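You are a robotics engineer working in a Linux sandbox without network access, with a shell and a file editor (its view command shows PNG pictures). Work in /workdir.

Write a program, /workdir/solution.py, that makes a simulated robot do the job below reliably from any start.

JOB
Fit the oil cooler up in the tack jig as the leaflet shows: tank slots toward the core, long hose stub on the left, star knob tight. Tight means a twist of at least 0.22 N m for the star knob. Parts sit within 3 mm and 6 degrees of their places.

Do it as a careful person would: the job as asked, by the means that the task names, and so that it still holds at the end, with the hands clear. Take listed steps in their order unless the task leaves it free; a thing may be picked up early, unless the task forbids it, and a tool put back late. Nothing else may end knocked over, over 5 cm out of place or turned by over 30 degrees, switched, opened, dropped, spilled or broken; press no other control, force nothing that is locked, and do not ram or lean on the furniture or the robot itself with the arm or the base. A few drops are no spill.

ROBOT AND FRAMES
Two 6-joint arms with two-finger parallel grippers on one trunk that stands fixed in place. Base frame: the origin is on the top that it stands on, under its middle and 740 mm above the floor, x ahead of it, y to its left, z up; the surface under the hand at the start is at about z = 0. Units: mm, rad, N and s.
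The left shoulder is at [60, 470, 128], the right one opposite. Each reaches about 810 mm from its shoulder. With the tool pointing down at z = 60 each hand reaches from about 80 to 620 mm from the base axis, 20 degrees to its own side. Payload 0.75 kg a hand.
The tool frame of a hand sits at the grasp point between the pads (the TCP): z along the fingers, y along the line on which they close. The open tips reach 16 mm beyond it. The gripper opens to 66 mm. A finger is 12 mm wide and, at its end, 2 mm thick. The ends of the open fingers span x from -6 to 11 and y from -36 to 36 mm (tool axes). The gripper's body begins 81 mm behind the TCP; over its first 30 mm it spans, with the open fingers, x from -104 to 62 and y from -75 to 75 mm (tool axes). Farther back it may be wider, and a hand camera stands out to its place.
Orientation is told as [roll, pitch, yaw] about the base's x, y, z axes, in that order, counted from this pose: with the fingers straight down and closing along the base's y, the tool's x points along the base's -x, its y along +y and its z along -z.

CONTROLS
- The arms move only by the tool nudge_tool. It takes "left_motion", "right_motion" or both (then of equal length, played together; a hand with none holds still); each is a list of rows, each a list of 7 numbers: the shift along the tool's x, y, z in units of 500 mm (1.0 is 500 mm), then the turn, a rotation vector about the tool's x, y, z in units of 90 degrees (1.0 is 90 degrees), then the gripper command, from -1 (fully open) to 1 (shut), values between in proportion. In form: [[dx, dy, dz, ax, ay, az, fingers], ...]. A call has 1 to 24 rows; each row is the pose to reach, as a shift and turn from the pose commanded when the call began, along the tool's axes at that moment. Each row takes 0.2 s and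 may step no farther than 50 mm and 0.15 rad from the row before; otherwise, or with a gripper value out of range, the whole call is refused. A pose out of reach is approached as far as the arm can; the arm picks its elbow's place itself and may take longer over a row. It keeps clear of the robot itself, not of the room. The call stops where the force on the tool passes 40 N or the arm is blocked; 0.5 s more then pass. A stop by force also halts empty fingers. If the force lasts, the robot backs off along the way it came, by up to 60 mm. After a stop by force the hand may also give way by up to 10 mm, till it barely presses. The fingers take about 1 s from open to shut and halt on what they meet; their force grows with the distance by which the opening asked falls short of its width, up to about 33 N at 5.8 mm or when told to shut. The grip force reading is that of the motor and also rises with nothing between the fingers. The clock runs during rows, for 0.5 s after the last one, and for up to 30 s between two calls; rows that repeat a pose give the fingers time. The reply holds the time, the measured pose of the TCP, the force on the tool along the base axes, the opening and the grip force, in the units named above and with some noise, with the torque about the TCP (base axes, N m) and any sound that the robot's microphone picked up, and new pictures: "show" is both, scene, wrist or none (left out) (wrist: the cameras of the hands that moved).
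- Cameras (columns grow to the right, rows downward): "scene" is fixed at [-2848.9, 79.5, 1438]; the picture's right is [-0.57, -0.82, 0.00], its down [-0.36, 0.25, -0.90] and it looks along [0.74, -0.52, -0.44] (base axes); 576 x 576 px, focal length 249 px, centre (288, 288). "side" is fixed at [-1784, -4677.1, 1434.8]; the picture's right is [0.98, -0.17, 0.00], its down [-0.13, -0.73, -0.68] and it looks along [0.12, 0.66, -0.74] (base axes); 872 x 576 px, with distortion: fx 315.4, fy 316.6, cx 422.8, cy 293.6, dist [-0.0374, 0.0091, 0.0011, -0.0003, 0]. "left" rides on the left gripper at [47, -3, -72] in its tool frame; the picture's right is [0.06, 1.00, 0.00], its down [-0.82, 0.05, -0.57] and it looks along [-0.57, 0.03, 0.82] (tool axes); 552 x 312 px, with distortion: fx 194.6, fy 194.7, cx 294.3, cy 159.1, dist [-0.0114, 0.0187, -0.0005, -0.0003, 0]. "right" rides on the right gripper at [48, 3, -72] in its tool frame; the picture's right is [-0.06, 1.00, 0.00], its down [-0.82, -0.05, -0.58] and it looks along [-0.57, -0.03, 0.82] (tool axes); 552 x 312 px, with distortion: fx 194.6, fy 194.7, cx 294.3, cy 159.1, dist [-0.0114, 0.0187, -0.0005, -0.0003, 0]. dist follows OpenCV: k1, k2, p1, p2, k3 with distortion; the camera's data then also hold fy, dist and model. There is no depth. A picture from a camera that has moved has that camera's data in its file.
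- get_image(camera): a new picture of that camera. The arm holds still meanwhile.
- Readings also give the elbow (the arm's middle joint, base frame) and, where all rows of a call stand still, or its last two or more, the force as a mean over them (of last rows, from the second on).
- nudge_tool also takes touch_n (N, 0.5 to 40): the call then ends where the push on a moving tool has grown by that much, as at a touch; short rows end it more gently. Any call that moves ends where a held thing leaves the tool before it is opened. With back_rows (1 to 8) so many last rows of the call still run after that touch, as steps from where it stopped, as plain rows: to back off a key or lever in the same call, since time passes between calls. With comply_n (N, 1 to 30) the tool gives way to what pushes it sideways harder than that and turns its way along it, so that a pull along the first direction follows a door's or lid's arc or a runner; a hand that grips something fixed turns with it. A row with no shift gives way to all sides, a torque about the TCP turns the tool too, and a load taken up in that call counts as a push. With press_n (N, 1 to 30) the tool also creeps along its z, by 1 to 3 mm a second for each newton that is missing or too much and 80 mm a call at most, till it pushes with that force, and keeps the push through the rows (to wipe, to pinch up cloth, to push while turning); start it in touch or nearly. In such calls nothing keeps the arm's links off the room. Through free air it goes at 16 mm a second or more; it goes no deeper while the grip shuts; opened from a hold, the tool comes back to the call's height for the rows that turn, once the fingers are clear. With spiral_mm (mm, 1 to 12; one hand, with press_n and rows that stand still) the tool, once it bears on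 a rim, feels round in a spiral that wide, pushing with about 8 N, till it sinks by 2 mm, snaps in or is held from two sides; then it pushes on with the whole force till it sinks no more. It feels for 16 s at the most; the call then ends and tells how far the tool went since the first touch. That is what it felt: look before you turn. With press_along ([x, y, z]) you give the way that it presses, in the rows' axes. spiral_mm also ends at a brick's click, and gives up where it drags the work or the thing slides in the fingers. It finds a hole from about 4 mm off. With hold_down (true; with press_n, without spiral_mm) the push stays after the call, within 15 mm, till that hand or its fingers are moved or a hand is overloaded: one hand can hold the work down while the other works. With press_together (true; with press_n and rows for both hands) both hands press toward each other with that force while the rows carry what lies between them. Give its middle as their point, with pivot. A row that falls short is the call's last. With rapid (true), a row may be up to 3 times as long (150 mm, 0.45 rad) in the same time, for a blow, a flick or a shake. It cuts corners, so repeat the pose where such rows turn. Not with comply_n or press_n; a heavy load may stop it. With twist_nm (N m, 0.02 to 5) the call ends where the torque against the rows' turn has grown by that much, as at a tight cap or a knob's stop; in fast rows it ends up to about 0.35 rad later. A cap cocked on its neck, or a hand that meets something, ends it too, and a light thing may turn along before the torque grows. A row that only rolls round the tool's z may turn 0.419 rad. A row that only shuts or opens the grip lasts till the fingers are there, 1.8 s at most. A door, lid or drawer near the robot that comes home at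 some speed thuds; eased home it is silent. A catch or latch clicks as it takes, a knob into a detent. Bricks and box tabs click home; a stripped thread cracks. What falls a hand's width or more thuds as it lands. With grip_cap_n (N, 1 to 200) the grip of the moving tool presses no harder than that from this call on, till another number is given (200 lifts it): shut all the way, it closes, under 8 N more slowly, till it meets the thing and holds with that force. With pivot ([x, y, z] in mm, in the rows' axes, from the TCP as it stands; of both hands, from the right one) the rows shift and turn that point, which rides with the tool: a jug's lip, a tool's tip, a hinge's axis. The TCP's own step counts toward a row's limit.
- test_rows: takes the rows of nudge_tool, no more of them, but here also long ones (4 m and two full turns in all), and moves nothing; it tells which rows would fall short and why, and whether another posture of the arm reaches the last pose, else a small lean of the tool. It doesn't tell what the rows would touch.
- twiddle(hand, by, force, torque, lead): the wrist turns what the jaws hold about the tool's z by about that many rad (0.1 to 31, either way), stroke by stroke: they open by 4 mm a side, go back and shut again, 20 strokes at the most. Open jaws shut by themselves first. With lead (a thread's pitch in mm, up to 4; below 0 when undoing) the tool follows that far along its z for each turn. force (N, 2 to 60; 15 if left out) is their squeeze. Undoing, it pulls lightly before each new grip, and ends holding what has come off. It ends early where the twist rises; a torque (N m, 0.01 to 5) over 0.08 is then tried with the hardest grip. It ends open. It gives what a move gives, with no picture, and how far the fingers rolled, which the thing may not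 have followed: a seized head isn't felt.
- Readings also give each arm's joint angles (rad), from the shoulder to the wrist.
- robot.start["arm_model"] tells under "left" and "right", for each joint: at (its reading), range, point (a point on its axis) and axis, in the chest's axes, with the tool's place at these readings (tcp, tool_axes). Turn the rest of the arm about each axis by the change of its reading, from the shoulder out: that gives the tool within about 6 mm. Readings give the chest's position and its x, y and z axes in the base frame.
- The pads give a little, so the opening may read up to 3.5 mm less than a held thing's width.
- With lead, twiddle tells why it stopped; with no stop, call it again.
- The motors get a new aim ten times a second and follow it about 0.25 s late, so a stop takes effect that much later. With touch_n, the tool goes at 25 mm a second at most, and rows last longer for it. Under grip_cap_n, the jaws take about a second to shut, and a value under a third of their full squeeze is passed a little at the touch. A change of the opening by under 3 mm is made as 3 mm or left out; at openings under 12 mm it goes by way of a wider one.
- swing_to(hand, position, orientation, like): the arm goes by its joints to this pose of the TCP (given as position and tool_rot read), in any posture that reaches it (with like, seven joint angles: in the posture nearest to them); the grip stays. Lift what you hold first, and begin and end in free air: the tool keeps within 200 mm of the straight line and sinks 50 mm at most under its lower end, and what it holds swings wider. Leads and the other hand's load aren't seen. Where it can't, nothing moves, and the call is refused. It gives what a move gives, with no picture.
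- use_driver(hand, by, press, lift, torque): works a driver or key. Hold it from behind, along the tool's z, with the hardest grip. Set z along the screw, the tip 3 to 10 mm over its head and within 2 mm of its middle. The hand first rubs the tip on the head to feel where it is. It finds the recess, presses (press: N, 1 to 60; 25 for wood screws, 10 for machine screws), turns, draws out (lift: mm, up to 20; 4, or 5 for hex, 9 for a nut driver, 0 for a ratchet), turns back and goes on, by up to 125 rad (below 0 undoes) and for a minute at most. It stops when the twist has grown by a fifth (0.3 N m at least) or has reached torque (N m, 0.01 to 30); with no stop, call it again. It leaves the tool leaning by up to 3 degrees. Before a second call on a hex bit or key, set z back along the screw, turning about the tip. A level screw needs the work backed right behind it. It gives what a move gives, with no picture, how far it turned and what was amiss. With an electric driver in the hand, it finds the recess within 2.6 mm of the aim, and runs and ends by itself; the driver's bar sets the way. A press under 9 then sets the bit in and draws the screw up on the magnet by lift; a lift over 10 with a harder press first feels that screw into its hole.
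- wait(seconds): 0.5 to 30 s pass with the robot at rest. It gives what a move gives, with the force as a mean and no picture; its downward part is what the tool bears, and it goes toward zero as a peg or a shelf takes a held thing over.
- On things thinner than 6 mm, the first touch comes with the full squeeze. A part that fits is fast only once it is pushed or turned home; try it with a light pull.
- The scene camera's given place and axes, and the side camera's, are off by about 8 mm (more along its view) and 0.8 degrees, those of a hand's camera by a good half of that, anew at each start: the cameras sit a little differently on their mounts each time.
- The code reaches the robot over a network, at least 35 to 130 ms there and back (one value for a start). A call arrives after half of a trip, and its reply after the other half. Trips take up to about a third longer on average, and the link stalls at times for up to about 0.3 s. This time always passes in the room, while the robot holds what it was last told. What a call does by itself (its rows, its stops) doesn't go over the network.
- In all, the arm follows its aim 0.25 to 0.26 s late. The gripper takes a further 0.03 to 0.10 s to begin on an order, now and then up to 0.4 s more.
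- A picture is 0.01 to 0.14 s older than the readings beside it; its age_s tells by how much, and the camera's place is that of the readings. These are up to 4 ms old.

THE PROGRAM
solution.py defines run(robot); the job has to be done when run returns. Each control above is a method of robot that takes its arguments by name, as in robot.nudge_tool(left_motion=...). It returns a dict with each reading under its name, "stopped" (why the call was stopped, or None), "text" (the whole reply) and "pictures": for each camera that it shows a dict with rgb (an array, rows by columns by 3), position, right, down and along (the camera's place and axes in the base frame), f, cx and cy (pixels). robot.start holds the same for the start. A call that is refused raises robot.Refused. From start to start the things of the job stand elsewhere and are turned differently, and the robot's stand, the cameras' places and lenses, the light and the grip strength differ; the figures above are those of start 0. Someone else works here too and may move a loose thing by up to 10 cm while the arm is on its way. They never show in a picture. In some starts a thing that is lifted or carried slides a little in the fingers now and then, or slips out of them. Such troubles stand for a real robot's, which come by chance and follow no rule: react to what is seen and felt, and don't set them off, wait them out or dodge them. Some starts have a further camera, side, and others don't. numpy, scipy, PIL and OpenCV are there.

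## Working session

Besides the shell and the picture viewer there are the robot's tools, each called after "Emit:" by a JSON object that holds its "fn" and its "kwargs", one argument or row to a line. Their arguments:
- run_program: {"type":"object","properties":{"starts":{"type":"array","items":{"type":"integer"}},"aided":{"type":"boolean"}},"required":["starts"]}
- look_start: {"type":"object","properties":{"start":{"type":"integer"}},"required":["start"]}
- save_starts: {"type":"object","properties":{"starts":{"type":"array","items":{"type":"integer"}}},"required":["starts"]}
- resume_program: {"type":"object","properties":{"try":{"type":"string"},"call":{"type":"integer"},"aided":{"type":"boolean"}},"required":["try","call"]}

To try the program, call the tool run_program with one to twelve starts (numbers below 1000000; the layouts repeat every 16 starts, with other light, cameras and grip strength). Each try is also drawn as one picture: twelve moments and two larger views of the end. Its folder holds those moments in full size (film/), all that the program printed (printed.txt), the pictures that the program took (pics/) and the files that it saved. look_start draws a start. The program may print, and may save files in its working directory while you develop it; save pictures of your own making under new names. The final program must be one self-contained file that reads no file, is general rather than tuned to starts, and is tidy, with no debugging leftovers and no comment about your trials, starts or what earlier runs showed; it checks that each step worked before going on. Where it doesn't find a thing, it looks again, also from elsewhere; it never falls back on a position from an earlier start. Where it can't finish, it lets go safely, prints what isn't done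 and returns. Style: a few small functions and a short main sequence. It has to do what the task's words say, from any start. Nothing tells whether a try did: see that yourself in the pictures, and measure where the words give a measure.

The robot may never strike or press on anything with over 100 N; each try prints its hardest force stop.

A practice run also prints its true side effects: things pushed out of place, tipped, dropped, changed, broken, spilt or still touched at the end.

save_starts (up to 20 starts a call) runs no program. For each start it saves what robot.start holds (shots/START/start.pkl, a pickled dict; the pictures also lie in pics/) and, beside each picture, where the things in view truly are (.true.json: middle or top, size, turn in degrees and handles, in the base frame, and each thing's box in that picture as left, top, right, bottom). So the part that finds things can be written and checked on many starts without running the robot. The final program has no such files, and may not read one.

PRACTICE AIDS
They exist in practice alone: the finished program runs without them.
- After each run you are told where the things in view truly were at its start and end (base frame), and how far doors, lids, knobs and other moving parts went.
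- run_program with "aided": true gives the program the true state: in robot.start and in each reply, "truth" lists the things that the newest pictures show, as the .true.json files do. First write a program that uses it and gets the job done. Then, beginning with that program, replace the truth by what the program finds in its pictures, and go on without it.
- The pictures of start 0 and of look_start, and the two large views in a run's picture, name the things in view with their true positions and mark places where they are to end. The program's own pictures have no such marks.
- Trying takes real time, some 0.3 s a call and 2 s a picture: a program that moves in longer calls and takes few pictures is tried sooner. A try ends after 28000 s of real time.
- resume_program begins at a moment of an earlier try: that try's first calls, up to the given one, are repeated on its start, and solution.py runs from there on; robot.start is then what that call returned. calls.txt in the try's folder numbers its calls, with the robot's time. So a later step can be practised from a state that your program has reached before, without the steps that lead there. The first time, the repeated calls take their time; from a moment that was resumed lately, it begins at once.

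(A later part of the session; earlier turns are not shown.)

Emit:
{"fn": "run_program", "kwargs": {
  "starts": [124,125,126,127,128,129,130,131,132,133,134,135],
  "aided": false
}}

```text
start 124: the program ran to its end; ended at 718 s after 382 calls; force stops 0; side effects: none; picture: runs/046_start124/film.png
truly, at the start (base frame, mm): small core middle [557.0, 333.0, 43.0], turned -3.0 degrees; hold-down strap middle [323.0, -206.0, 5.0], turned 65.0 degrees; foot plate middle [515.0, 137.0, 8.0], turned 114.0 degrees; slotted tank middle [404.0, 401.0, 38.0], turned 134.0 degrees; tank lid middle [347.0, 262.0, 6.0], turned -87.0 degrees; foot plate middle [306.0, -356.0, 8.0], turned 3.0 degrees; slotted tank middle [450.0, -290.0, 38.0], turned -35.0 degrees; tank lid middle [382.0, -126.0, 6.0], turned 28.0 degrees; long hose stub middle [175.0, 392.0, 22.0], turned -84.0 degrees; short threaded boss middle [87.0, -196.0, 12.0], turned 68.0 degrees; star knob middle [417.0, -200.0, 14.0], turned 59.0 degrees; tack jig middle [271.0, 50.0, 61.0], turned -90.0 degrees
truly, at the end (base frame, mm): small core middle [248.0, 50.0, 55.0], turned 90.0 degrees; hold-down strap middle [281.0, 49.0, 103.0], turned -88.0 degrees; foot plate middle [249.0, 162.0, 20.0], turned 90.0 degrees; slotted tank middle [249.0, 149.0, 54.0], turned 90.0 degrees; tank lid middle [249.0, 149.0, 92.0], turned -90.0 degrees; foot plate middle [247.0, -62.0, 20.0], turned -90.0 degrees; slotted tank middle [247.0, -49.0, 54.0], turned -90.0 degrees; tank lid middle [247.0, -49.0, 92.0], turned 90.0 degrees; long hose stub middle [249.0, 150.0, 112.0], turned -143.0 degrees; short threaded boss middle [247.0, -50.0, 102.0], turned 68.0 degrees; star knob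 middle [290.0, 50.0, 122.0], turned 109.0 degrees; wide fin middle [247.0, -495.0, 5.0], turned -90.0 degrees; wide fin middle [332.0, -495.0, 5.0], turned -90.0 degrees; narrow fin middle [407.0, -495.0, 5.0], turned -90.0 degrees; long bar middle [460.0, -495.0, 5.0], turned -90.0 degrees; short bar middle [355.0, -685.0, 5.0], turned 0.0 degrees
The oil cooler is fitted up and the star knob is tight.

start 125: the program ran to its end; ended at 911 s after 470 calls; force stops 0; side effects: none; picture: runs/046_start125/film.png
truly, at the start (base frame, mm): small core middle [383.0, 350.0, 43.0], turned 177.0 degrees; hold-down strap middle [429.0, -98.0, 5.0], turned -164.0 degrees; foot plate middle [220.0, 411.0, 8.0], turned -177.0 degrees; slotted tank middle [282.0, 261.0, 38.0], turned -51.0 degrees; tank lid middle [486.0, 189.0, 6.0], turned 128.0 degrees; foot plate middle [339.0, -257.0, 8.0], turned 2.0 degrees; slotted tank middle [456.0, -312.0, 38.0], turned -79.0 degrees; tank lid middle [390.0, 52.0, 6.0], turned -84.0 degrees; short threaded boss middle [310.0, -186.0, 12.0], turned 22.0 degrees; star knob middle [378.0, -354.0, 14.0], turned -76.0 degrees; tack jig middle [271.0, 50.0, 61.0], turned -90.0 degrees; leaflet middle [688.0, 94.0, 133.0], turned -79.0 degrees
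truly, at the end (base frame, mm): small core middle [248.0, 50.0, 55.0], turned 90.0 degrees; hold-down strap middle [281.0, 50.0, 103.0], turned -90.0 degrees; foot plate middle [248.0, -62.0, 20.0], turned -90.0 degrees; slotted tank middle [248.0, -49.0, 54.0], turned -90.0 degrees; tank lid middle [247.0, -49.0, 92.0], turned 90.0 degrees; short threaded boss middle [247.0, -49.0, 102.0], turned 54.0 degrees; star knob middle [290.0, 50.0, 122.0], turned -95.0 degrees; wide fin middle [247.0, -495.0, 5.0], turned -90.0 degrees; wide fin middle [332.0, -495.0, 5.0], turned -90.0 degrees; narrow fin middle [407.0, -495.0, 5.0], turned -90.0 degrees; long bar middle [460.0, -495.0, 5.0], turned -90.0 degrees; long bar middle [505.0, -495.0, 5.0], turned -90.0 degrees; short bar middle [355.0, -685.0, 5.0], turned 0.0 degrees; brazing fixture middle [260.0, -730.0, 47.0], turned -90.0 degrees; graphite block middle [423.0, -730.0, 5.0], turned -90.0 degrees
Trouble: the lid is not where it was seen.
The oil cooler is fitted up and the star knob is tight.

start 126: the program ran to its end; ended at 818 s after 428 calls; force stops 0; side effects: none; picture: runs/046_start126/film.png
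truly, at the start (base frame, mm): small core middle [527.0, 447.0, 43.0], turned 136.0 degrees; hold-down strap middle [385.0, -4.0, 5.0], turned 160.0 degrees; slotted tank middle [292.0, 249.0, 38.0], turned 4.0 degrees; tank lid middle [446.0, 140.0, 6.0], turned -159.0 degrees; foot plate middle [488.0, -72.0, 8.0], turned 47.0 degrees; slotted tank middle [336.0, -215.0, 38.0], turned 39.0 degrees; tank lid middle [422.0, -195.0, 6.0], turned 62.0 degrees; star knob middle [306.0, -292.0, 14.0], turned -173.0 degrees; tack jig middle [271.0, 50.0, 61.0], turned -90.0 degrees; leaflet middle [690.0, 24.0, 133.0], turned -91.0 degrees
truly, at the end (base frame, mm): small core middle [249.0, 49.0, 55.0], turned 90.0 degrees; hold-down strap middle [282.0, 49.0, 103.0], turned -90.0 degrees; tank lid middle [250.0, 148.0, 92.0], turned 90.0 degrees; foot plate middle [248.0, -62.0, 20.0], turned -90.0 degrees; slotted tank middle [247.0, -49.0, 54.0], turned -90.0 degrees; tank lid middle [248.0, -49.0, 92.0], turned 90.0 degrees; long hose stub middle [249.0, 148.0, 112.0], turned 142.0 degrees; short threaded boss middle [248.0, -48.0, 102.0], turned 123.0 degrees; star knob middle [290.0, 50.0, 122.0], turned -131.0 degrees; wide fin middle [247.0, -495.0, 5.0], turned -90.0 degrees; wide fin middle [332.0, -495.0, 5.0], turned -90.0 degrees; narrow fin middle [407.0, -495.0, 5.0], turned -90.0 degrees; long bar middle [460.0, -495.0, 5.0], turned -90.0 degrees; long bar middle [505.0, -495.0, 5.0], turned -90.0 degrees; brazing fixture middle [260.0, -730.0, 47.0], turned -90.0 degrees
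The oil cooler is fitted up and the star knob is tight.

start 127: the program ran to its end; ended at 3269 s after 1486 calls; force stops 17, the hardest at 46 N; side effects: none; picture: runs/046_start127/film.png
truly, at the start (base frame, mm): small core middle [494.0, 379.0, 43.0], turned 122.0 degrees; hold-down strap middle [78.0, -246.0, 5.0], turned 110.0 degrees; foot plate middle [480.0, 104.0, 8.0], turned 179.0 degrees; slotted tank middle [274.0, 467.0, 38.0], turned -23.0 degrees; tank lid middle [469.0, -15.0, 6.0], turned -99.0 degrees; foot plate middle [105.0, -113.0, 8.0], turned -125.0 degrees; slotted tank middle [424.0, -239.0, 38.0], turned -177.0 degrees; tank lid middle [469.0, -79.0, 6.0], turned -149.0 degrees; long hose stub middle [319.0, 358.0, 22.0], turned -126.0 degrees; short threaded boss middle [363.0, -260.0, 12.0], turned 128.0 degrees; star knob middle [265.0, -156.0, 14.0], turned -143.0 degrees; tack jig middle [271.0, 50.0, 61.0], turned -90.0 degrees; leaflet middle [688.0, -67.0, 133.0], turned -105.0 degrees
truly, at the end (base frame, mm): small core middle [494.0, 379.0, 43.0], turned 122.0 degrees; hold-down strap middle [78.0, -246.0, 5.0], turned 110.0 degrees; foot plate middle [258.0, 142.0, 20.0], turned 113.0 degrees; slotted tank middle [274.0, 467.0, 38.0], turned -23.0 degrees; tank lid middle [469.0, -15.0, 6.0], turned -99.0 degrees; foot plate middle [422.0, 129.0, 8.0], turned 134.0 degrees; slotted tank middle [424.0, -239.0, 38.0], turned -177.0 degrees; tank lid middle [469.0, -79.0, 6.0], turned -149.0 degrees; long hose stub middle [319.0, 358.0, 22.0], turned -126.0 degrees; short threaded boss middle [363.0, -260.0, 12.0], turned 128.0 degrees; star knob middle [265.0, -156.0, 14.0], turned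 -143.0 degrees; wide fin middle [247.0, -495.0, 5.0], turned -90.0 degrees; wide fin middle [332.0, -495.0, 5.0], turned -90.0 degrees; narrow fin middle [407.0, -495.0, 5.0], turned -90.0 degrees; long bar middle [460.0, -495.0, 5.0], turned -90.0 degrees; short bar middle [355.0, -685.0, 5.0], turned 0.0 degrees
Trouble: the foot plate has left the hand.
Trouble: the foot plate does not go into its seat.
Trouble: the foot plate is not where it was seen.
Trouble: the foot plate does not go into its seat.
Trouble: the foot plate does not go into its seat.
Trouble: the foot plate could not be taken where it lay.
Trouble: the foot plate does not go into its seat.
Trouble: the foot plate does not go into its seat.
Trouble: the foot plate does not go into its seat.
Trouble: the foot plate does not go into its seat.
Trouble: the foot plate does not go into its seat.
Trouble: the foot plate could not be taken where it lay.
Trouble: the foot plate does not go into its seat.
Trouble: the foot plate does not go into its seat.
Trouble: the foot plate does not go into its seat.
Trouble: the foot plate does not go into its seat.
Not done: fitting a foot plate, fitting a foot plate, fitting a core, fitting a tank, fitting a tank, fitting a lid, fitting a lid, fitting a long hose stub, fitting a short boss, fitting a strap, fitting a star knob, tightening the star knob.

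start 128: the program ran to its end; ended at 754 s after 400 calls; force stops 0; side effects: none; picture: runs/046_start128/film.png
truly, at the start (base frame, mm): small core middle [516.0, 384.0, 43.0], turned 76.0 degrees; hold-down strap middle [471.0, -207.0, 5.0], turned -119.0 degrees; foot plate middle [246.0, 264.0, 8.0], turned 83.0 degrees; slotted tank middle [428.0, 387.0, 38.0], turned -21.0 degrees; tank lid middle [481.0, 98.0, 6.0], turned 107.0 degrees; slotted tank middle [342.0, -149.0, 38.0], turned 43.0 degrees; tank lid middle [413.0, -71.0, 6.0], turned -164.0 degrees; long hose stub middle [261.0, 409.0, 22.0], turned 125.0 degrees; star knob middle [261.0, -250.0, 14.0], turned -150.0 degrees; tack jig middle [271.0, 50.0, 61.0], turned -90.0 degrees; leaflet middle [701.0, 68.0, 133.0], turned -89.0 degrees
truly, at the end (base frame, mm): small core middle [248.0, 50.0, 55.0], turned -90.0 degrees; hold-down strap middle [281.0, 51.0, 103.0], turned -90.0 degrees; slotted tank middle [249.0, 149.0, 54.0], turned 90.0 degrees; tank lid middle [249.0, 149.0, 92.0], turned 90.0 degrees; foot plate middle [248.0, -62.0, 20.0], turned -90.0 degrees; slotted tank middle [248.0, -49.0, 54.0], turned -90.0 degrees; tank lid middle [248.0, -48.0, 92.0], turned -90.0 degrees; long hose stub middle [248.0, 148.0, 112.0], turned 64.0 degrees; short threaded boss middle [247.0, -48.0, 102.0], turned -51.0 degrees; star knob middle [290.0, 50.0, 122.0], turned -55.0 degrees; wide fin middle [247.0, -495.0, 5.0], turned -90.0 degrees; wide fin middle [332.0, -495.0, 5.0], turned -90.0 degrees; narrow fin middle [407.0, -495.0, 5.0], turned -90.0 degrees; long bar middle [460.0, -495.0, 5.0], turned -90.0 degrees; long bar middle [505.0, -495.0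, 5.0], turned -90.0 degrees; brazing fixture middle [260.0, -730.0, 47.0], turned -90.0 degrees
The oil cooler is fitted up and the star knob is tight.

start 129: the program ran to its end; ended at 1083 s after 578 calls; force stops 0; side effects: none; picture: runs/046_start129/film.png
truly, at the start (base frame, mm): small core middle [475.0, 343.0, 43.0], turned -154.0 degrees; hold-down strap middle [397.0, -81.0, 5.0], turned -172.0 degrees; foot plate middle [148.0, 229.0, 8.0], turned -147.0 degrees; slotted tank middle [359.0, 449.0, 38.0], turned -149.0 degrees; tank lid middle [340.0, 292.0, 6.0], turned 108.0 degrees; foot plate middle [470.0, -144.0, 8.0], turned 105.0 degrees; slotted tank middle [349.0, -204.0, 38.0], turned -29.0 degrees; tank lid middle [389.0, 97.0, 6.0], turned 36.0 degrees; long hose stub middle [243.0, 299.0, 22.0], turned 146.0 degrees; short threaded boss middle [482.0, -246.0, 12.0], turned -165.0 degrees; star knob middle [317.0, -288.0, 14.0], turned -134.0 degrees; tack jig middle [271.0, 50.0, 61.0], turned -90.0 degrees; leaflet middle [700.0, 76.0, 133.0], turned -99.0 degrees
truly, at the end (base frame, mm): small core middle [248.0, 50.0, 55.0], turned 90.0 degrees; hold-down strap middle [280.0, 50.0, 103.0], turned -90.0 degrees; foot plate middle [249.0, 162.0, 20.0], turned 91.0 degrees; tank lid middle [250.0, 149.0, 92.0], turned 91.0 degrees; slotted tank middle [248.0, -49.0, 54.0], turned -90.0 degrees; tank lid middle [248.0, -49.0, 92.0], turned 90.0 degrees; long hose stub middle [250.0, 149.0, 112.0], turned 87.0 degrees; short threaded boss middle [248.0, -48.0, 102.0], turned -104.0 degrees; star knob middle [290.0, 50.0, 122.0], turned 109.0 degrees; wide fin middle [247.0, -495.0, 5.0], turned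 -90.0 degrees; wide fin middle [332.0, -495.0, 5.0], turned -90.0 degrees; narrow fin middle [407.0, -495.0, 5.0], turned -90.0 degrees; long bar middle [460.0, -495.0, 5.0], turned -90.0 degrees; long bar middle [505.0, -495.0, 5.0], turned -90.0 degrees; brazing fixture middle [260.0, -730.0, 47.0], turned -90.0 degrees
Trouble: the star knob is not where it was seen.
Trouble: the star knob has left the hand.
Trouble: the star knob had fallen over.
The oil cooler is fitted up and the star knob is tight.

start 130: the program ran to its end; ended at 914 s after 475 calls; force stops 0; side effects: none; picture: runs/046_start130/film.png
truly, at the start (base frame, mm): small core middle [504.0, 287.0, 43.0], turned 127.0 degrees; hold-down strap middle [405.0, -242.0, 5.0], turned -85.0 degrees; foot plate middle [387.0, 134.0, 8.0], turned -7.0 degrees; slotted tank middle [394.0, 276.0, 38.0], turned 161.0 degrees; tank lid middle [260.0, 339.0, 6.0], turned -72.0 degrees; foot plate middle [402.0, 21.0, 8.0], turned 72.0 degrees; slotted tank middle [240.0, -194.0, 38.0], turned 46.0 degrees; long hose stub middle [379.0, 428.0, 22.0], turned 69.0 degrees; star knob middle [381.0, -333.0, 14.0], turned -165.0 degrees; tack jig middle [271.0, 50.0, 61.0], turned -90.0 degrees; leaflet middle [687.0, 155.0, 133.0], turned -89.0 degrees
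truly, at the end (base frame, mm): small core middle [247.0, 52.0, 55.0], turned 90.0 degrees; hold-down strap middle [280.0, 51.0, 103.0], turned -90.0 degrees; slotted tank middle [249.0, 150.0, 54.0], turned 90.0 degrees; tank lid middle [249.0, 150.0, 92.0], turned -90.0 degrees; slotted tank middle [248.0, -48.0, 54.0], turned -90.0 degrees; tank lid middle [248.0, -48.0, 92.0], turned -90.0 degrees; long hose stub middle [249.0, 150.0, 112.0], turned -19.0 degrees; short threaded boss middle [248.0, -48.0, 102.0], turned 102.0 degrees; star knob middle [289.0, 51.0, 122.0], turned -131.0 degrees; wide fin middle [247.0, -495.0, 5.0], turned -90.0 degrees; wide fin middle [332.0, -495.0, 5.0], turned -90.0 degrees; narrow fin middle [407.0, -495.0, 5.0], turned -90.0 degrees; long bar middle [460.0, -495.0, 5.0], turned -90.0 degrees; long bar middle [505.0, -495.0, 5.0], turned -90.0 degrees; brazing fixture middle [260.0, -730.0, 47.0], turned -90.0 degrees
Trouble: the foot plate is not where it was seen.
The oil cooler is fitted up and the star knob is tight.

start 131: the program ran to its end; ended at 3226 s after 1460 calls; force stops 14, the hardest at 48 N; side effects: none; picture: runs/046_start131/film.png
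truly, at the start (base frame, mm): small core middle [506.0, 381.0, 43.0], turned -18.0 degrees; hold-down strap middle [487.0, -15.0, 5.0], turned -34.0 degrees; foot plate middle [429.0, 204.0, 8.0], turned 148.0 degrees; slotted tank middle [343.0, 335.0, 38.0], turned 81.0 degrees; foot plate middle [426.0, -154.0, 8.0], turned 172.0 degrees; slotted tank middle [310.0, -160.0, 38.0], turned -135.0 degrees; tank lid middle [432.0, 94.0, 6.0], turned 138.0 degrees; short bar middle [355.0, -685.0, 5.0], turned 0.0 degrees; narrow fin middle [407.0, -495.0, 5.0], turned -90.0 degrees; long bar middle [460.0, -495.0, 5.0], turned -90.0 degrees; wide fin middle [332.0, -495.0, 5.0], turned -90.0 degrees; graphite block middle [423.0, -730.0, 5.0], turned -90.0 degrees; long bar middle [505.0, -495.0, 5.0], turned -90.0 degrees; pressure bar middle [496.0, -730.0, 5.0], turned -90.0 degrees; wide fin middle [247.0, -495.0, 5.0], turned -90.0 degrees; short bar middle [355.0, -775.0, 5.0], turned 0.0 degrees
truly, at the end (base frame, mm): small core middle [506.0, 381.0, 43.0], turned -18.0 degrees; foot plate middle [260.0, 143.0, 20.0], turned 108.0 degrees; slotted tank middle [343.0, 335.0, 38.0], turned 81.0 degrees; tank lid middle [204.0, 343.0, 6.0], turned -74.0 degrees; foot plate middle [120.0, 127.0, 8.0], turned -180.0 degrees; slotted tank middle [310.0, -160.0, 38.0], turned -135.0 degrees; tank lid middle [432.0, 94.0, 6.0], turned 138.0 degrees; short threaded boss middle [446.0, -237.0, 12.0], turned -129.0 degrees; star knob middle [200.0, -169.0, 14.0], turned 125.0 degrees; wide fin middle [247.0, -495.0, 5.0], turned -90.0 degrees; wide fin middle [332.0, -495.0, 5.0], turned -90.0 degrees; narrow fin middle [407.0, -495.0, 5.0], turned -90.0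 degrees; long bar middle [460.0, -495.0, 5.0], turned -90.0 degrees; long bar middle [505.0, -495.0, 5.0], turned -90.0 degrees; brazing fixture middle [260.0, -730.0, 47.0], turned -90.0 degrees
Trouble: the foot plate has left the hand.
Trouble: the foot plate had fallen over.
Trouble: the foot plate had fallen over.
Trouble: the foot plate had fallen over.
Trouble: the foot plate does not go into its seat.
Trouble: the foot plate could not be taken where it lay.
Trouble: the foot plate does not go into its seat.
Trouble: the foot plate does not go into its seat.
Trouble: the foot plate does not go into its seat.
Trouble: the foot plate does not go into its seat.
Trouble: the foot plate does not go into its seat.
Trouble: the foot plate could not be taken where it lay.
Trouble: the foot plate does not go into its seat.
Trouble: the foot plate does not go into its seat.
Trouble: the foot plate does not go into its seat.
Trouble: the foot plate does not go into its seat.
Not done: fitting a foot plate, fitting a foot plate, fitting a core, fitting a tank, fitting a tank, fitting a lid, fitting a lid, fitting a long hose stub, fitting a short boss, fitting a strap, fitting a star knob, tightening the star knob.

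start 132: the program ran to its end; ended at 700 s after 366 calls; force stops 0; side effects: none; picture: runs/046_start132/film.png
truly, at the start (base frame, mm): small core middle [407.0, 500.0, 43.0], turned 116.0 degrees; hold-down strap middle [225.0, -187.0, 5.0], turned -150.0 degrees; foot plate middle [352.0, 264.0, 8.0], turned 25.0 degrees; slotted tank middle [214.0, 391.0, 38.0], turned -110.0 degrees; tank lid middle [493.0, 164.0, 6.0], turned -8.0 degrees; slotted tank middle [399.0, -279.0, 38.0], turned -163.0 degrees; tank lid middle [371.0, -176.0, 6.0], turned 29.0 degrees; short threaded boss middle [457.0, -254.0, 12.0], turned -3.0 degrees; star knob middle [259.0, -337.0, 14.0], turned 7.0 degrees; tack jig middle [271.0, 50.0, 61.0], turned -90.0 degrees; leaflet middle [698.0, 11.0, 133.0], turned -87.0 degrees
truly, at the end (base frame, mm): small core middle [248.0, 50.0, 55.0], turned 90.0 degrees; hold-down strap middle [281.0, 51.0, 103.0], turned -90.0 degrees; slotted tank middle [249.0, 149.0, 54.0], turned 90.0 degrees; tank lid middle [249.0, 149.0, 92.0], turned -90.0 degrees; foot plate middle [248.0, -62.0, 20.0], turned -90.0 degrees; slotted tank middle [248.0, -49.0, 54.0], turned -90.0 degrees; tank lid middle [248.0, -49.0, 92.0], turned 90.0 degrees; long hose stub middle [250.0, 149.0, 112.0], turned 90.0 degrees; short threaded boss middle [247.0, -49.0, 102.0], turned 57.0 degrees; star knob middle [290.0, 50.0, 122.0], turned 64.0 degrees; wide fin middle [247.0, -495.0, 5.0], turned -90.0 degrees; wide fin middle [332.0, -495.0, 5.0], turned -90.0 degrees; narrow fin middle [407.0, -495.0, 5.0], turned -90.0 degrees; long bar middle [460.0, -495.0, 5.0], turned -90.0 degrees; long bar middle [505.0, -495.0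, 5.0], turned -90.0 degrees; brazing fixture middle [260.0, -730.0, 47.0], turned -90.0 degrees
The oil cooler is fitted up and the star knob is tight.

start 133: the program ran to its end; ended at 887 s after 479 calls; force stops 0; side effects: none; picture: runs/046_start133/film.png
truly, at the start (base frame, mm): small core middle [526.0, 297.0, 43.0], turned -60.0 degrees; hold-down strap middle [505.0, 30.0, 5.0], turned -80.0 degrees; foot plate middle [402.0, 116.0, 8.0], turned 31.0 degrees; slotted tank middle [405.0, 264.0, 38.0], turned -96.0 degrees; foot plate middle [289.0, -238.0, 8.0], turned 26.0 degrees; slotted tank middle [464.0, -271.0, 38.0], turned 71.0 degrees; tank lid middle [571.0, -58.0, 6.0], turned 72.0 degrees; short threaded boss middle [196.0, -211.0, 12.0], turned 89.0 degrees; star knob middle [365.0, -333.0, 14.0], turned -93.0 degrees; tack jig middle [271.0, 50.0, 61.0], turned -90.0 degrees
truly, at the end (base frame, mm): small core middle [248.0, 50.0, 55.0], turned -90.0 degrees; hold-down strap middle [282.0, 50.0, 103.0], turned -90.0 degrees; slotted tank middle [248.0, 149.0, 54.0], turned 90.0 degrees; slotted tank middle [248.0, -48.0, 54.0], turned -90.0 degrees; tank lid middle [248.0, -48.0, 92.0], turned 90.0 degrees; short threaded boss middle [248.0, -48.0, 102.0], turned 126.0 degrees; star knob middle [290.0, 50.0, 122.0], turned -101.0 degrees; wide fin middle [247.0, -495.0, 5.0], turned -90.0 degrees; wide fin middle [332.0, -495.0, 5.0], turned -90.0 degrees; narrow fin middle [407.0, -495.0, 5.0], turned -90.0 degrees; long bar middle [460.0, -495.0, 5.0], turned -90.0 degrees; long bar middle [505.0, -495.0, 5.0], turned -90.0 degrees; brazing fixture middle [260.0, -730.0, 47.0], turned -90.0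 degrees; graphite block middle [423.0, -730.0, 5.0], turned -90.0 degrees
Trouble: the lid is not where it was seen.
The oil cooler is fitted up and the star knob is tight.

start 134: the program ran to its end; ended at 693 s after 361 calls; force stops 0; side effects: none; picture: runs/046_start134/film.png
truly, at the start (base frame, mm): small core middle [556.0, 378.0, 43.0], turned -71.0 degrees; hold-down strap middle [384.0, -68.0, 5.0], turned 0.0 degrees; foot plate middle [391.0, 146.0, 8.0], turned -131.0 degrees; slotted tank middle [410.0, 261.0, 38.0], turned 31.0 degrees; tank lid middle [242.0, 280.0, 6.0], turned -106.0 degrees; slotted tank middle [401.0, -255.0, 38.0], turned -162.0 degrees; tank lid middle [510.0, 55.0, 6.0], turned 126.0 degrees; long hose stub middle [238.0, 391.0, 22.0], turned 113.0 degrees; star knob middle [254.0, -294.0, 14.0], turned 24.0 degrees; tack jig middle [271.0, 50.0, 61.0], turned -90.0 degrees; leaflet middle [676.0, -48.0, 133.0], turned -93.0 degrees
truly, at the end (base frame, mm): small core middle [248.0, 51.0, 55.0], turned -90.0 degrees; hold-down strap middle [281.0, 51.0, 103.0], turned -90.0 degrees; slotted tank middle [248.0, 149.0, 54.0], turned 90.0 degrees; tank lid middle [249.0, 149.0, 92.0], turned -90.0 degrees; slotted tank middle [248.0, -48.0, 54.0], turned -90.0 degrees; tank lid middle [248.0, -48.0, 92.0], turned 90.0 degrees; long hose stub middle [249.0, 149.0, 112.0], turned 54.0 degrees; short threaded boss middle [248.0, -47.0, 102.0], turned 17.0 degrees; star knob middle [290.0, 50.0, 122.0], turned 62.0 degrees; wide fin middle [247.0, -495.0, 5.0], turned -90.0 degrees; wide fin middle [332.0, -495.0, 5.0], turned -90.0 degrees; narrow fin middle [407.0, -495.0, 5.0],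 turned -90.0 degrees; long bar middle [460.0, -495.0, 5.0], turned -90.0 degrees; long bar middle [505.0, -495.0, 5.0], turned -90.0 degrees; brazing fixture middle [260.0, -730.0, 47.0], turned -90.0 degrees
The oil cooler is fitted up and the star knob is tight.

start 135: the program ran to its end; ended at 702 s after 370 calls; force stops 0; side effects: none; picture: runs/046_start135/film.png
truly, at the start (base frame, mm): small core middle [495.0, 425.0, 43.0], turned -131.0 degrees; hold-down strap middle [423.0, 105.0, 5.0], turned 134.0 degrees; foot plate middle [72.0, 170.0, 8.0], turned 117.0 degrees; slotted tank middle [304.0, 321.0, 38.0], turned 39.0 degrees; tank lid middle [507.0, 65.0, 6.0], turned -62.0 degrees; foot plate middle [428.0, -38.0, 8.0], turned 101.0 degrees; slotted tank middle [482.0, -191.0, 38.0], turned -81.0 degrees; short threaded boss middle [397.0, -250.0, 12.0], turned 84.0 degrees; star knob middle [373.0, -315.0, 14.0], turned 12.0 degrees; tack jig middle [271.0, 50.0, 61.0], turned -90.0 degrees; leaflet middle [706.0, 104.0, 133.0], turned -87.0 degrees
truly, at the end (base frame, mm): small core middle [248.0, 51.0, 55.0], turned 90.0 degrees; hold-down strap middle [281.0, 51.0, 103.0], turned -90.0 degrees; foot plate middle [248.0, 163.0, 20.0], turned 91.0 degrees; slotted tank middle [249.0, 149.0, 54.0], turned 91.0 degrees; tank lid middle [248.0, -47.0, 92.0], turned -90.0 degrees; slotted tank middle [248.0, -48.0, 54.0], turned -90.0 degrees; tank lid middle [249.0, 150.0, 92.0], turned -89.0 degrees; long hose stub middle [249.0, 150.0, 112.0], turned 150.0 degrees; short threaded boss middle [248.0, -47.0, 102.0], turned 144.0 degrees; star knob middle [289.0, 51.0, 122.0], turned 101.0 degrees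; wide fin middle [247.0, -495.0, 5.0], turned -90.0 degrees; wide fin middle [332.0, -495.0, 5.0], turned -90.0 degrees; narrow fin middle [407.0, -495.0, 5.0], turned -90.0 degrees; long bar middle [460.0, -495.0, 5.0], turned -90.0 degrees; long bar middle [505.0, -495.0, 5.0], turned -90.0 degrees; brazing fixture middle [260.0, -730.0, 47.0], turned -90.0 degrees
The oil cooler is fitted up and the star knob is tight.
```

```bash
cd /workdir; cp solution.py old/final_046.py; cp -r src old/src_046; ls runs/046_start127/pics | head -60 | tr '\n' ' '; echo; sed -n 38,75p runs/046_start127/calls.txt | tr '\n' ';'; echo; sed -n 38,75p runs/046_start131/calls.txt | tr '\n' ';'; cat cr2.py; cat mont.py
```

```text
000_left.json 000_left.png 000_right.json 000_right.png 000_scene.json 000_scene.png 000_side.json 000_side.png 007_left.json 007_left.png 010_left.json 010_left.png 012_left.json 012_left.png 014_left.json 014_left.png 017_left.json 017_left.png 019_left.json 019_left.png 021_left.json 021_left.png 024_left.json 024_left.png 026_left.json 026_left.png 028_right.json 028_right.png 031_right.json 031_right.png 033_right.json 033_right.png 035_right.json 035_right.png 038_right.json 038_right.png 040_right.json 040_right.png 042_right.json 042_right.png 045_right.json 045_right.png 047_right.json 047_right.png 050_left.json 050_left.png 052_left.json 052_left.png 067_left.json 067_left.png 070_left.json 070_left.png 072_left.json 072_left.png 074_left.json 074_left.png 077_left.json 077_left.png 079_left.json 079_left.png 
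38 44.3 s get_image;39 46.1 s nudge_tool;40 46.2 s get_image;41 81.5 s nudge_tool;42 81.6 s get_image;43 84.1 s nudge_tool;44 84.1 s get_image;45 86.2 s nudge_tool;46 87.9 s nudge_tool;47 88.7 s nudge_tool;48 90.5 s nudge_tool;49 95.9 s nudge_tool;50 96.7 s nudge_tool;51 98.4 s nudge_tool;52 102.2 s nudge_tool;53 103.0 s swing_to;54 103.8 s swing_to;55 105.7 s nudge_tool;56 105.8 s get_image;57 108.0 s nudge_tool;58 108.0 s get_image;59 110.4 s nudge_tool;60 110.5 s get_image;61 112.3 s nudge_tool;62 112.3 s get_image;63 113.7 s nudge_tool;64 113.7 s get_image;65 116.1 s nudge_tool;66 116.2 s get_image;67 118.0 s nudge_tool;68 118.0 s get_image;69 120.4 s nudge_tool;70 120.4 s get_image;71 122.0 s nudge_tool;72 122.1 s get_image;73 124.1 s nudge_tool;74 124.1 s get_image;75 126.3 s nudge_tool;
38 44.3 s get_image;39 46.1 s nudge_tool;40 46.2 s get_image;41 81.0 s nudge_tool;42 81.1 s get_image;43 83.2 s nudge_tool;44 85.0 s nudge_tool;45 85.8 s nudge_tool;46 87.8 s nudge_tool;47 92.3 s nudge_tool;48 93.1 s nudge_tool;49 94.9 s nudge_tool;50 98.6 s nudge_tool;51 99.4 s swing_to;52 100.2 s swing_to;53 102.2 s nudge_tool;54 102.3 s get_image;55 104.5 s nudge_tool;56 104.6 s get_image;57 107.1 s nudge_tool;58 107.2 s get_image;59 109.0 s nudge_tool;60 109.1 s get_image;61 110.5 s nudge_tool;62 110.6 s get_image;63 113.0 s nudge_tool;64 113.1 s get_image;65 114.9 s nudge_tool;66 115.0 s get_image;67 117.5 s nudge_tool;68 117.5 s get_image;69 119.2 s nudge_tool;70 119.2 s get_image;71 121.3 s nudge_tool;72 121.3 s get_image;73 123.6 s nudge_tool;74 123.7 s get_image;75 126.1 s nudge_tool;import sys,cv2,glob,numpy as np
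# cr2.py run x0 x1 y0 y1 scale n... crops from the pics folder
run=glob.glob('/workdir/runs/%s*'%sys.argv[1])[0];x0,x1,y0,y1=map(int,sys.argv[2:6]);sc=float(sys.argv[6]);ims=[]
for n in sys.argv[7:]:
    im=cv2.imread(glob.glob('%s/pics/%03d_*.png'%(run,int(n)))[0])[y0:y1,x0:x1]
    im=cv2.resize((255*(im/max(np.percentile(im,99),1)).clip(0,1)**.8).astype(np.uint8),None,fx=sc,fy=sc,interpolation=cv2.INTER_CUBIC)
    cv2.putText(im,n,(5,20),0,0.7,(0,255,255),2);ims.append(im)
c=max(1,1500//ims[0].shape[1]);c=min(c,len(ims))
while len(ims)%c:ims.append(ims[0]*0)
cv2.imwrite('/workdir/tmp/m.png',np.vstack([np.hstack(ims[i:i+c]) for i in range(0,len(ims),c)]))
import cv2,numpy as np,sys
def mont(ims,out,cols=2,sc=1.5,flip=True,labels=None):
    o=[]
    for i,im in enumerate(ims):
        if flip: im=im[::-1,::-1]
        im=cv2.resize(np.ascontiguousarray(im),None,fx=sc,fy=sc,interpolation=cv2.INTER_CUBIC)
        if labels: cv2.putText(im,str(labels[i]),(5,18),0,.55,(0,255,255),1,cv2.LINE_AA)
        o.append(im)
    while len(o)%cols:o.append(o[0]*0)
    cv2.imwrite(out,np.vstack([np.hstack(o[i:i+cols]) for i in range(0,len(o),cols)]))
if __name__=='__main__':
    out,cols,sc=sys.argv[1],int(sys.argv[2]),float(sys.argv[3])
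    mont([cv2.imread(f) for f in sys.argv[4:]],out,cols,sc,labels=[f.split('/')[-1] for f in sys.argv[4:]])
```

Emit:
{"fn": "save_starts", "kwargs": {
  "starts": [127,131]
}}

```text
shots/127: start.pkl, pics/000_scene.true.json, pics/000_right.true.json, pics/000_left.true.json, pics/000_side.true.json
shots/131: start.pkl, pics/000_scene.true.json, pics/000_right.true.json, pics/000_left.true.json, pics/000_side.true.json
```

```bash
cd /workdir && export OMP_NUM_THREADS=1 OPENBLAS_NUM_THREADS=1 && ls runs/046_start127/pics | grep png | sed -n 22,70p | tr '\n' ' '; echo; ls runs/046_start131/pics | grep png | sed -n 22,70p | tr '\n' ' '; python3 cr2.py 046_start127 0 552 0 312 1.3 52 67 70 72 74 77
```

```text
047_right.png 050_left.png 052_left.png 067_left.png 070_left.png 072_left.png 074_left.png 077_left.png 079_left.png 081_left.png 084_left.png 086_left.png 088_right.png 090_right.png 093_right.png 095_right.png 097_right.png 099_right.png 1000_left.png 1003_left.png 1009_left.png 1011_left.png 1013_left.png 1016_left.png 1020_left.png 1023_left.png 1025_left.png 1027_left.png 102_right.png 1030_left.png 1034_left.png 1037_left.png 1039_left.png 1042_left.png 1047_left.png 104_right.png 1050_left.png 1060_left.png 1062_left.png 1064_left.png 1066_left.png 1068_left.png 106_right.png 1070_left.png 1072_left.png 1074_left.png 1076_left.png 1078_right.png 1080_right.png 
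047_right.png 050_left.png 065_left.png 068_left.png 070_left.png 072_left.png 075_left.png 077_left.png 079_left.png 082_left.png 084_left.png 086_right.png 088_right.png 091_right.png 093_right.png 095_right.png 098_right.png 1001_left.png 1005_left.png 1008_left.png 100_right.png 1010_left.png 1014_left.png 1018_left.png 1021_left.png 102_right.png 1031_left.png 1033_left.png 1035_left.png 1037_left.png 1039_left.png 1041_left.png 1043_left.png 1045_left.png 1047_left.png 1049_right.png 104_right.png 1051_right.png 1053_right.png 1055_right.png 1057_right.png 1059_right.png 1061_right.png 1063_right.png 1065_right.png 1069_left.png 1072_left.png 1075_left.png 1077_left.png 
```

View /workdir/tmp/m.png

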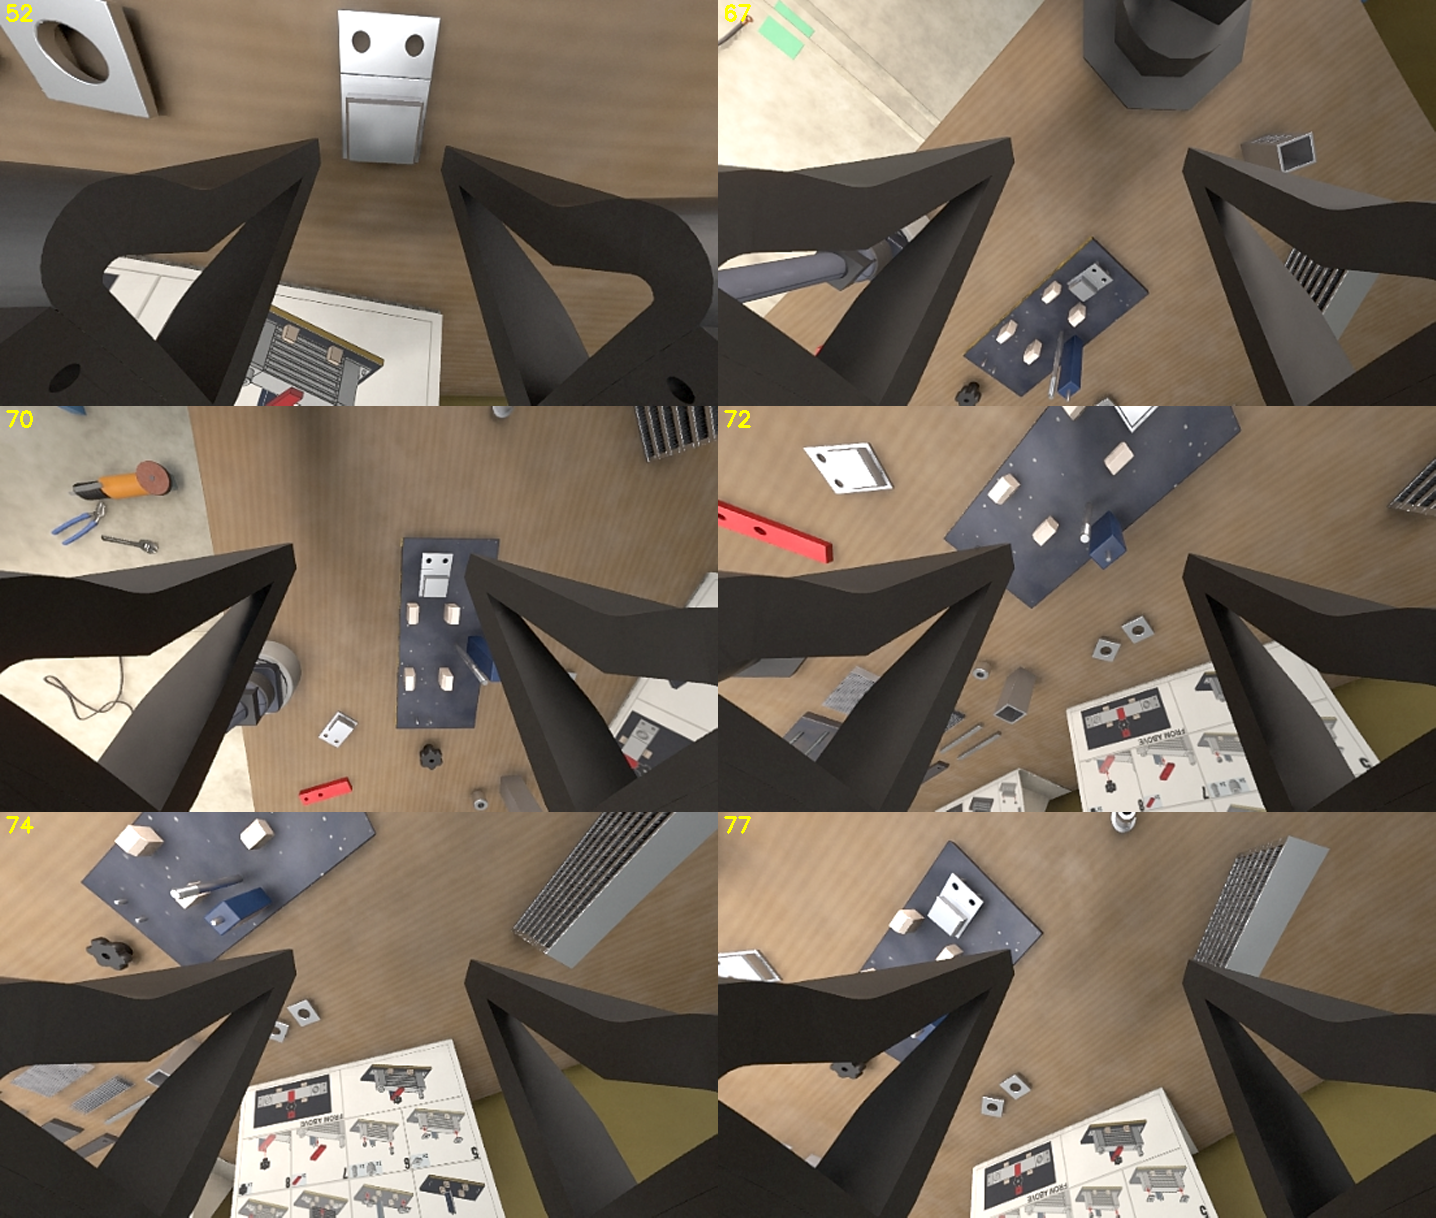

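```bash
cd /workdir && cat > solution.py <<'E'
def run(robot):
    print(robot.start["text"])
    r=robot.get_image(camera="left")
E
echo ok
```

```text
ok
```

Emit:
{"fn": "resume_program", "kwargs": {
  "try": "046_start127",
  "call": 48,
  "aided": true
}}

```text
start 127: the program ran to its end; ended at 91 s after 1 calls; force stops 0; side effects: fu foot0 is still touched; picture: runs/048_start127/film.png
truly, at the start (base frame, mm): small core middle [494.0, 379.0, 43.0], turned 122.0 degrees; hold-down strap middle [78.0, -246.0, 5.0], turned 110.0 degrees; foot plate middle [480.0, 104.0, 8.0], turned 179.0 degrees; slotted tank middle [274.0, 467.0, 38.0], turned -23.0 degrees; tank lid middle [469.0, -15.0, 6.0], turned -99.0 degrees; foot plate middle [105.0, -113.0, 8.0], turned -125.0 degrees; slotted tank middle [424.0, -239.0, 38.0], turned -177.0 degrees; tank lid middle [469.0, -79.0, 6.0], turned -149.0 degrees; long hose stub middle [319.0, 358.0, 22.0], turned -126.0 degrees; short threaded boss middle [363.0, -260.0, 12.0], turned 128.0 degrees; star knob middle [265.0, -156.0, 14.0], turned -143.0 degrees; tack jig middle [271.0, 50.0, 61.0], turned -90.0 degrees; leaflet middle [688.0, -67.0, 133.0], turned -105.0 degrees
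truly, at the end (base frame, mm): small core middle [494.0, 379.0, 43.0], turned 122.0 degrees; hold-down strap middle [78.0, -246.0, 5.0], turned 110.0 degrees; foot plate middle [480.0, 104.0, 8.0], turned 179.0 degrees; slotted tank middle [274.0, 467.0, 38.0], turned -23.0 degrees; tank lid middle [469.0, -15.0, 6.0], turned -99.0 degrees; foot plate middle [105.0, -113.0, 8.0], turned -125.0 degrees; slotted tank middle [424.0, -239.0, 38.0], turned -177.0 degrees; tank lid middle [469.0, -79.0, 6.0], turned -149.0 degrees; long hose stub middle [319.0, 358.0, 22.0], turned -126.0 degrees; short threaded boss middle [363.0, -260.0, 12.0], turned 128.0 degrees; star knob middle [265.0, -156.0, 14.0], turned -143.0 degrees; tack jig middle [271.0, 50.0, 61.0], turned -90.0 degrees; leaflet middle [688.0, -67.0, 133.0], turned -105.0 degrees; wide fin middle [247.0, -495.0, 5.0], turned -90.0 degrees; wide fin middle [332.0, -495.0, 5.0], turned -90.0 degrees; narrow fin middle [407.0, -495.0, 5.0], turned -90.0 degrees
t: 90.5
left_position: [497.3, 106.1, 23.1]
left_tool_rot: [0.014, 0.018, 0.004]
left_ft_force: [-6.2, 5.2, 0.7]
left_mean force: [-6.03, 4.87, -0.15]
left_wrist_torque: [-0.16, -0.14, -0.03]
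left_grip_width: 32.3
left_finger_force: 33.1
left_joint angles: [0.693, 0.927, 0.0, 0.768, 0.002, 1.468, 0.695]
left_elbow: [272.0, 294.0, 259.9]
right_position: [234.1, -433.1, 281.7]
right_tool_rot: [0.0, 0.337, 0.215]
right_ft_force: [0.0, 0.2, -0.4]
right_mean force: [0.84, 0.18, 0.08]
right_wrist_torque: [-0.01, 0.03, 0.0]
right_grip_width: 66.1
right_finger_force: 0.2
right_joint angles: [0.211, -0.37, 0.0, 1.805, -0.002, 2.046, -0.005]
right_elbow: [8.0, -480.9, 428.9]
left joints allow a turn about the tool's z of: [3.665, -2.269]
chest position: [-0.0, -0.1, 128.1]
chest axes: [[1.0, 0.0, 0.0], [0.0, 1.0, 0.0], [0.0, 0.0, 1.0]]
head pan, tilt: [0.197, 1.077]
```

Emit:
{"fn": "resume_program", "kwargs": {
  "try": "046_start127",
  "call": 49,
  "aided": true
}}

```text
start 127: the program ran to its end; ended at 96 s after 1 calls; force stops 0; side effects: fu foot0 is still touched; picture: runs/049_start127/film.png
truly, at the start (base frame, mm): small core middle [494.0, 379.0, 43.0], turned 122.0 degrees; hold-down strap middle [78.0, -246.0, 5.0], turned 110.0 degrees; foot plate middle [480.0, 104.0, 8.0], turned 179.0 degrees; slotted tank middle [274.0, 467.0, 38.0], turned -23.0 degrees; tank lid middle [469.0, -15.0, 6.0], turned -99.0 degrees; foot plate middle [105.0, -113.0, 8.0], turned -125.0 degrees; slotted tank middle [424.0, -239.0, 38.0], turned -177.0 degrees; tank lid middle [469.0, -79.0, 6.0], turned -149.0 degrees; long hose stub middle [319.0, 358.0, 22.0], turned -126.0 degrees; short threaded boss middle [363.0, -260.0, 12.0], turned 128.0 degrees; star knob middle [265.0, -156.0, 14.0], turned -143.0 degrees; tack jig middle [271.0, 50.0, 61.0], turned -90.0 degrees; leaflet middle [688.0, -67.0, 133.0], turned -105.0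 degrees
truly, at the end (base frame, mm): small core middle [494.0, 379.0, 43.0], turned 122.0 degrees; hold-down strap middle [78.0, -246.0, 5.0], turned 110.0 degrees; foot plate middle [248.0, 158.0, 58.0], turned 90.0 degrees; slotted tank middle [274.0, 467.0, 38.0], turned -23.0 degrees; tank lid middle [469.0, -15.0, 6.0], turned -99.0 degrees; foot plate middle [105.0, -113.0, 8.0], turned -125.0 degrees; slotted tank middle [424.0, -239.0, 38.0], turned -177.0 degrees; tank lid middle [469.0, -79.0, 6.0], turned -149.0 degrees; long hose stub middle [319.0, 358.0, 22.0], turned -126.0 degrees; short threaded boss middle [363.0, -260.0, 12.0], turned 128.0 degrees; star knob middle [265.0, -156.0, 14.0], turned -143.0 degrees; tack jig middle [271.0, 50.0, 61.0], turned -90.0 degrees; wide fin middle [247.0, -495.0, 5.0], turned -90.0 degrees; wide fin middle [332.0, -495.0, 5.0], turned -90.0 degrees; narrow fin middle [407.0, -495.0, 5.0], turned -90.0 degrees; long bar middle [460.0, -495.0, 5.0], turned -90.0 degrees
t: 95.9
left_position: [249.0, 144.6, 73.4]
left_tool_rot: [0.0, 0.005, -1.551]
left_ft_force: [-0.2, -0.5, 2.8]
left_wrist_torque: [0.12, 0.12, 0.04]
left_grip_width: 32.3
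left_finger_force: 33.1
left_joint angles: [1.045, 0.178, 0.0, 1.876, -0.003, 1.093, -0.504]
left_elbow: [115.8, 372.8, 413.0]
right_position: [234.1, -433.2, 281.8]
right_tool_rot: [0.0, 0.335, 0.214]
right_ft_force: [0.3, -0.4, 0.4]
right_wrist_torque: [-0.03, 0.0, -0.02]
right_grip_width: 66.1
right_finger_force: 0.1
right_joint angles: [0.209, -0.372, 0.0, 1.805, -0.002, 2.046, -0.005]
right_elbow: [8.0, -481.0, 429.0]
left joints allow a turn about the tool's z of: [2.443, -3.491]
chest position: [-0.0, -0.1, 128.1]
chest axes: [[1.0, 0.0, 0.0], [0.0, 1.0, 0.0], [0.0, 0.0, 1.0]]
head pan, tilt: [0.197, 1.077]
```

Emit:
{"fn": "resume_program", "kwargs": {
  "try": "046_start131",
  "call": 47,
  "aided": true
}}

```text
start 131: the program ran to its end; ended at 92 s after 1 calls; force stops 0; side effects: none; picture: runs/050_start131/film.png
truly, at the start (base frame, mm): small core middle [506.0, 381.0, 43.0], turned -18.0 degrees; hold-down strap middle [487.0, -15.0, 5.0], turned -34.0 degrees; foot plate middle [429.0, 204.0, 8.0], turned 148.0 degrees; slotted tank middle [343.0, 335.0, 38.0], turned 81.0 degrees; foot plate middle [426.0, -154.0, 8.0], turned 172.0 degrees; slotted tank middle [310.0, -160.0, 38.0], turned -135.0 degrees; tank lid middle [432.0, 94.0, 6.0], turned 138.0 degrees; short bar middle [355.0, -685.0, 5.0], turned 0.0 degrees; narrow fin middle [407.0, -495.0, 5.0], turned -90.0 degrees; long bar middle [460.0, -495.0, 5.0], turned -90.0 degrees; wide fin middle [332.0, -495.0, 5.0], turned -90.0 degrees; graphite block middle [423.0, -730.0, 5.0], turned -90.0 degrees; long bar middle [505.0, -495.0, 5.0], turned -90.0 degrees; pressure bar middle [496.0, -730.0, 5.0], turned -90.0 degrees; wide fin middle [247.0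, -495.0, 5.0], turned -90.0 degrees; short bar middle [355.0, -775.0, 5.0], turned 0.0 degrees
truly, at the end (base frame, mm): small core middle [506.0, 381.0, 43.0], turned -18.0 degrees; hold-down strap middle [487.0, -15.0, 5.0], turned -34.0 degrees; foot plate middle [251.0, 154.0, 26.0], turned 91.0 degrees; slotted tank middle [343.0, 335.0, 38.0], turned 81.0 degrees; slotted tank middle [310.0, -160.0, 38.0], turned -135.0 degrees; tank lid middle [432.0, 94.0, 6.0], turned 138.0 degrees; short threaded boss middle [446.0, -237.0, 12.0], turned -129.0 degrees; star knob middle [200.0, -169.0, 14.0], turned 125.0 degrees; tack jig middle [271.0, 50.0, 61.0], turned -90.0 degrees; wide fin middle [247.0, -495.0, 5.0], turned -90.0 degrees; wide fin middle [332.0, -495.0, 5.0], turned -90.0 degrees; narrow fin middle [407.0, -495.0, 5.0], turned -90.0 degrees; long bar middle [460.0, -495.0, 5.0], turned -90.0 degrees; long bar middle [505.0, -495.0, 5.0], turned -90.0 degrees; brazing fixture middle [260.0, -730.0, 47.0], turned -90.0 degrees; graphite block middle [423.0, -730.0, 5.0], turned -90.0 degrees
t: 92.3
left_position: [249.8, 145.8, 77.9]
left_tool_rot: [-0.002, 0.002, -1.534]
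left_ft_force: [0.8, -1.2, 2.9]
left_wrist_torque: [0.08, 0.11, 0.05]
left_grip_width: 0.0
left_finger_force: 20.7
left_joint angles: [1.04, 0.169, 0.0, 1.874, 0.002, 1.103, -0.496]
left_elbow: [115.0, 376.1, 413.9]
right_position: [234.7, -433.5, 280.1]
right_tool_rot: [0.0, 0.335, 0.211]
right_ft_force: [-0.5, 0.3, 0.0]
right_wrist_torque: [-0.02, -0.04, 0.02]
right_grip_width: 66.1
right_finger_force: 0.0
right_joint angles: [0.208, -0.37, 0.0, 1.808, -0.002, 2.039, -0.005]
right_elbow: [8.0, -481.0, 429.0]
left joints allow a turn about the tool's z of: [2.443, -3.491]
chest position: [0.1, 0.2, 128.0]
chest axes: [[1.0, 0.0, 0.0], [0.0, 1.0, 0.0], [0.0, 0.0, 1.0]]
stopped in row 20 (left hand): the held thing left the tool; the commanded pose is now the measured one
```

```bash
cd /workdir && export OMP_NUM_THREADS=1 OPENBLAS_NUM_THREADS=1 && cp old/final_046.py solution.py; cat slips.py; grep -l "left the hand" runs/*/printed.txt | wc -l; timeout 200 python3 slips.py 2>&1 | tail -60 | cut -c1-220
```

```text
from dv import *
for run in sorted(sum([glob.glob('/workdir/runs/%s*'%a) for a in sys.argv[1:]],[])):
    log=load(run.split('/')[-1])
    for i,(n,k,o) in enumerate(log):
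        if o.get('stopped') and 'left the tool' in o['stopped']:
            side='left' if 'left_motion' in k else 'right';p=np.array(o[side+'_position']);p0=np.array(log[i-1][2][side+'_position'])
            t0=min(log[i-1][2]['truth'],key=lambda t:norm(np.array(t['centre'][:2])-p0[:2])+100*(t['name']=='tack jig'))
            after=[t for l in log[i:i+40] for t in (l[2].get('truth') or []) if t['name']==t0['name']]
            t1=min(after,key=lambda t:norm(np.array(t['centre'][:2])-p[:2])) if after else None
            print(run[-12:],i,o['stopped'][:18],'of',len(k[side+'_motion']),'dt %.1f'%(o['t']-log[i-1][2]['t']),'from',p0,'to',p,t0['name'],t0['centre'],t0['yaw'],'->',t1 and (t1['centre'],t1['yaw'],t1['tilt']),[l for l in o['text'].split('\n') if 'sound' in l or 'thud' in l])
27
```

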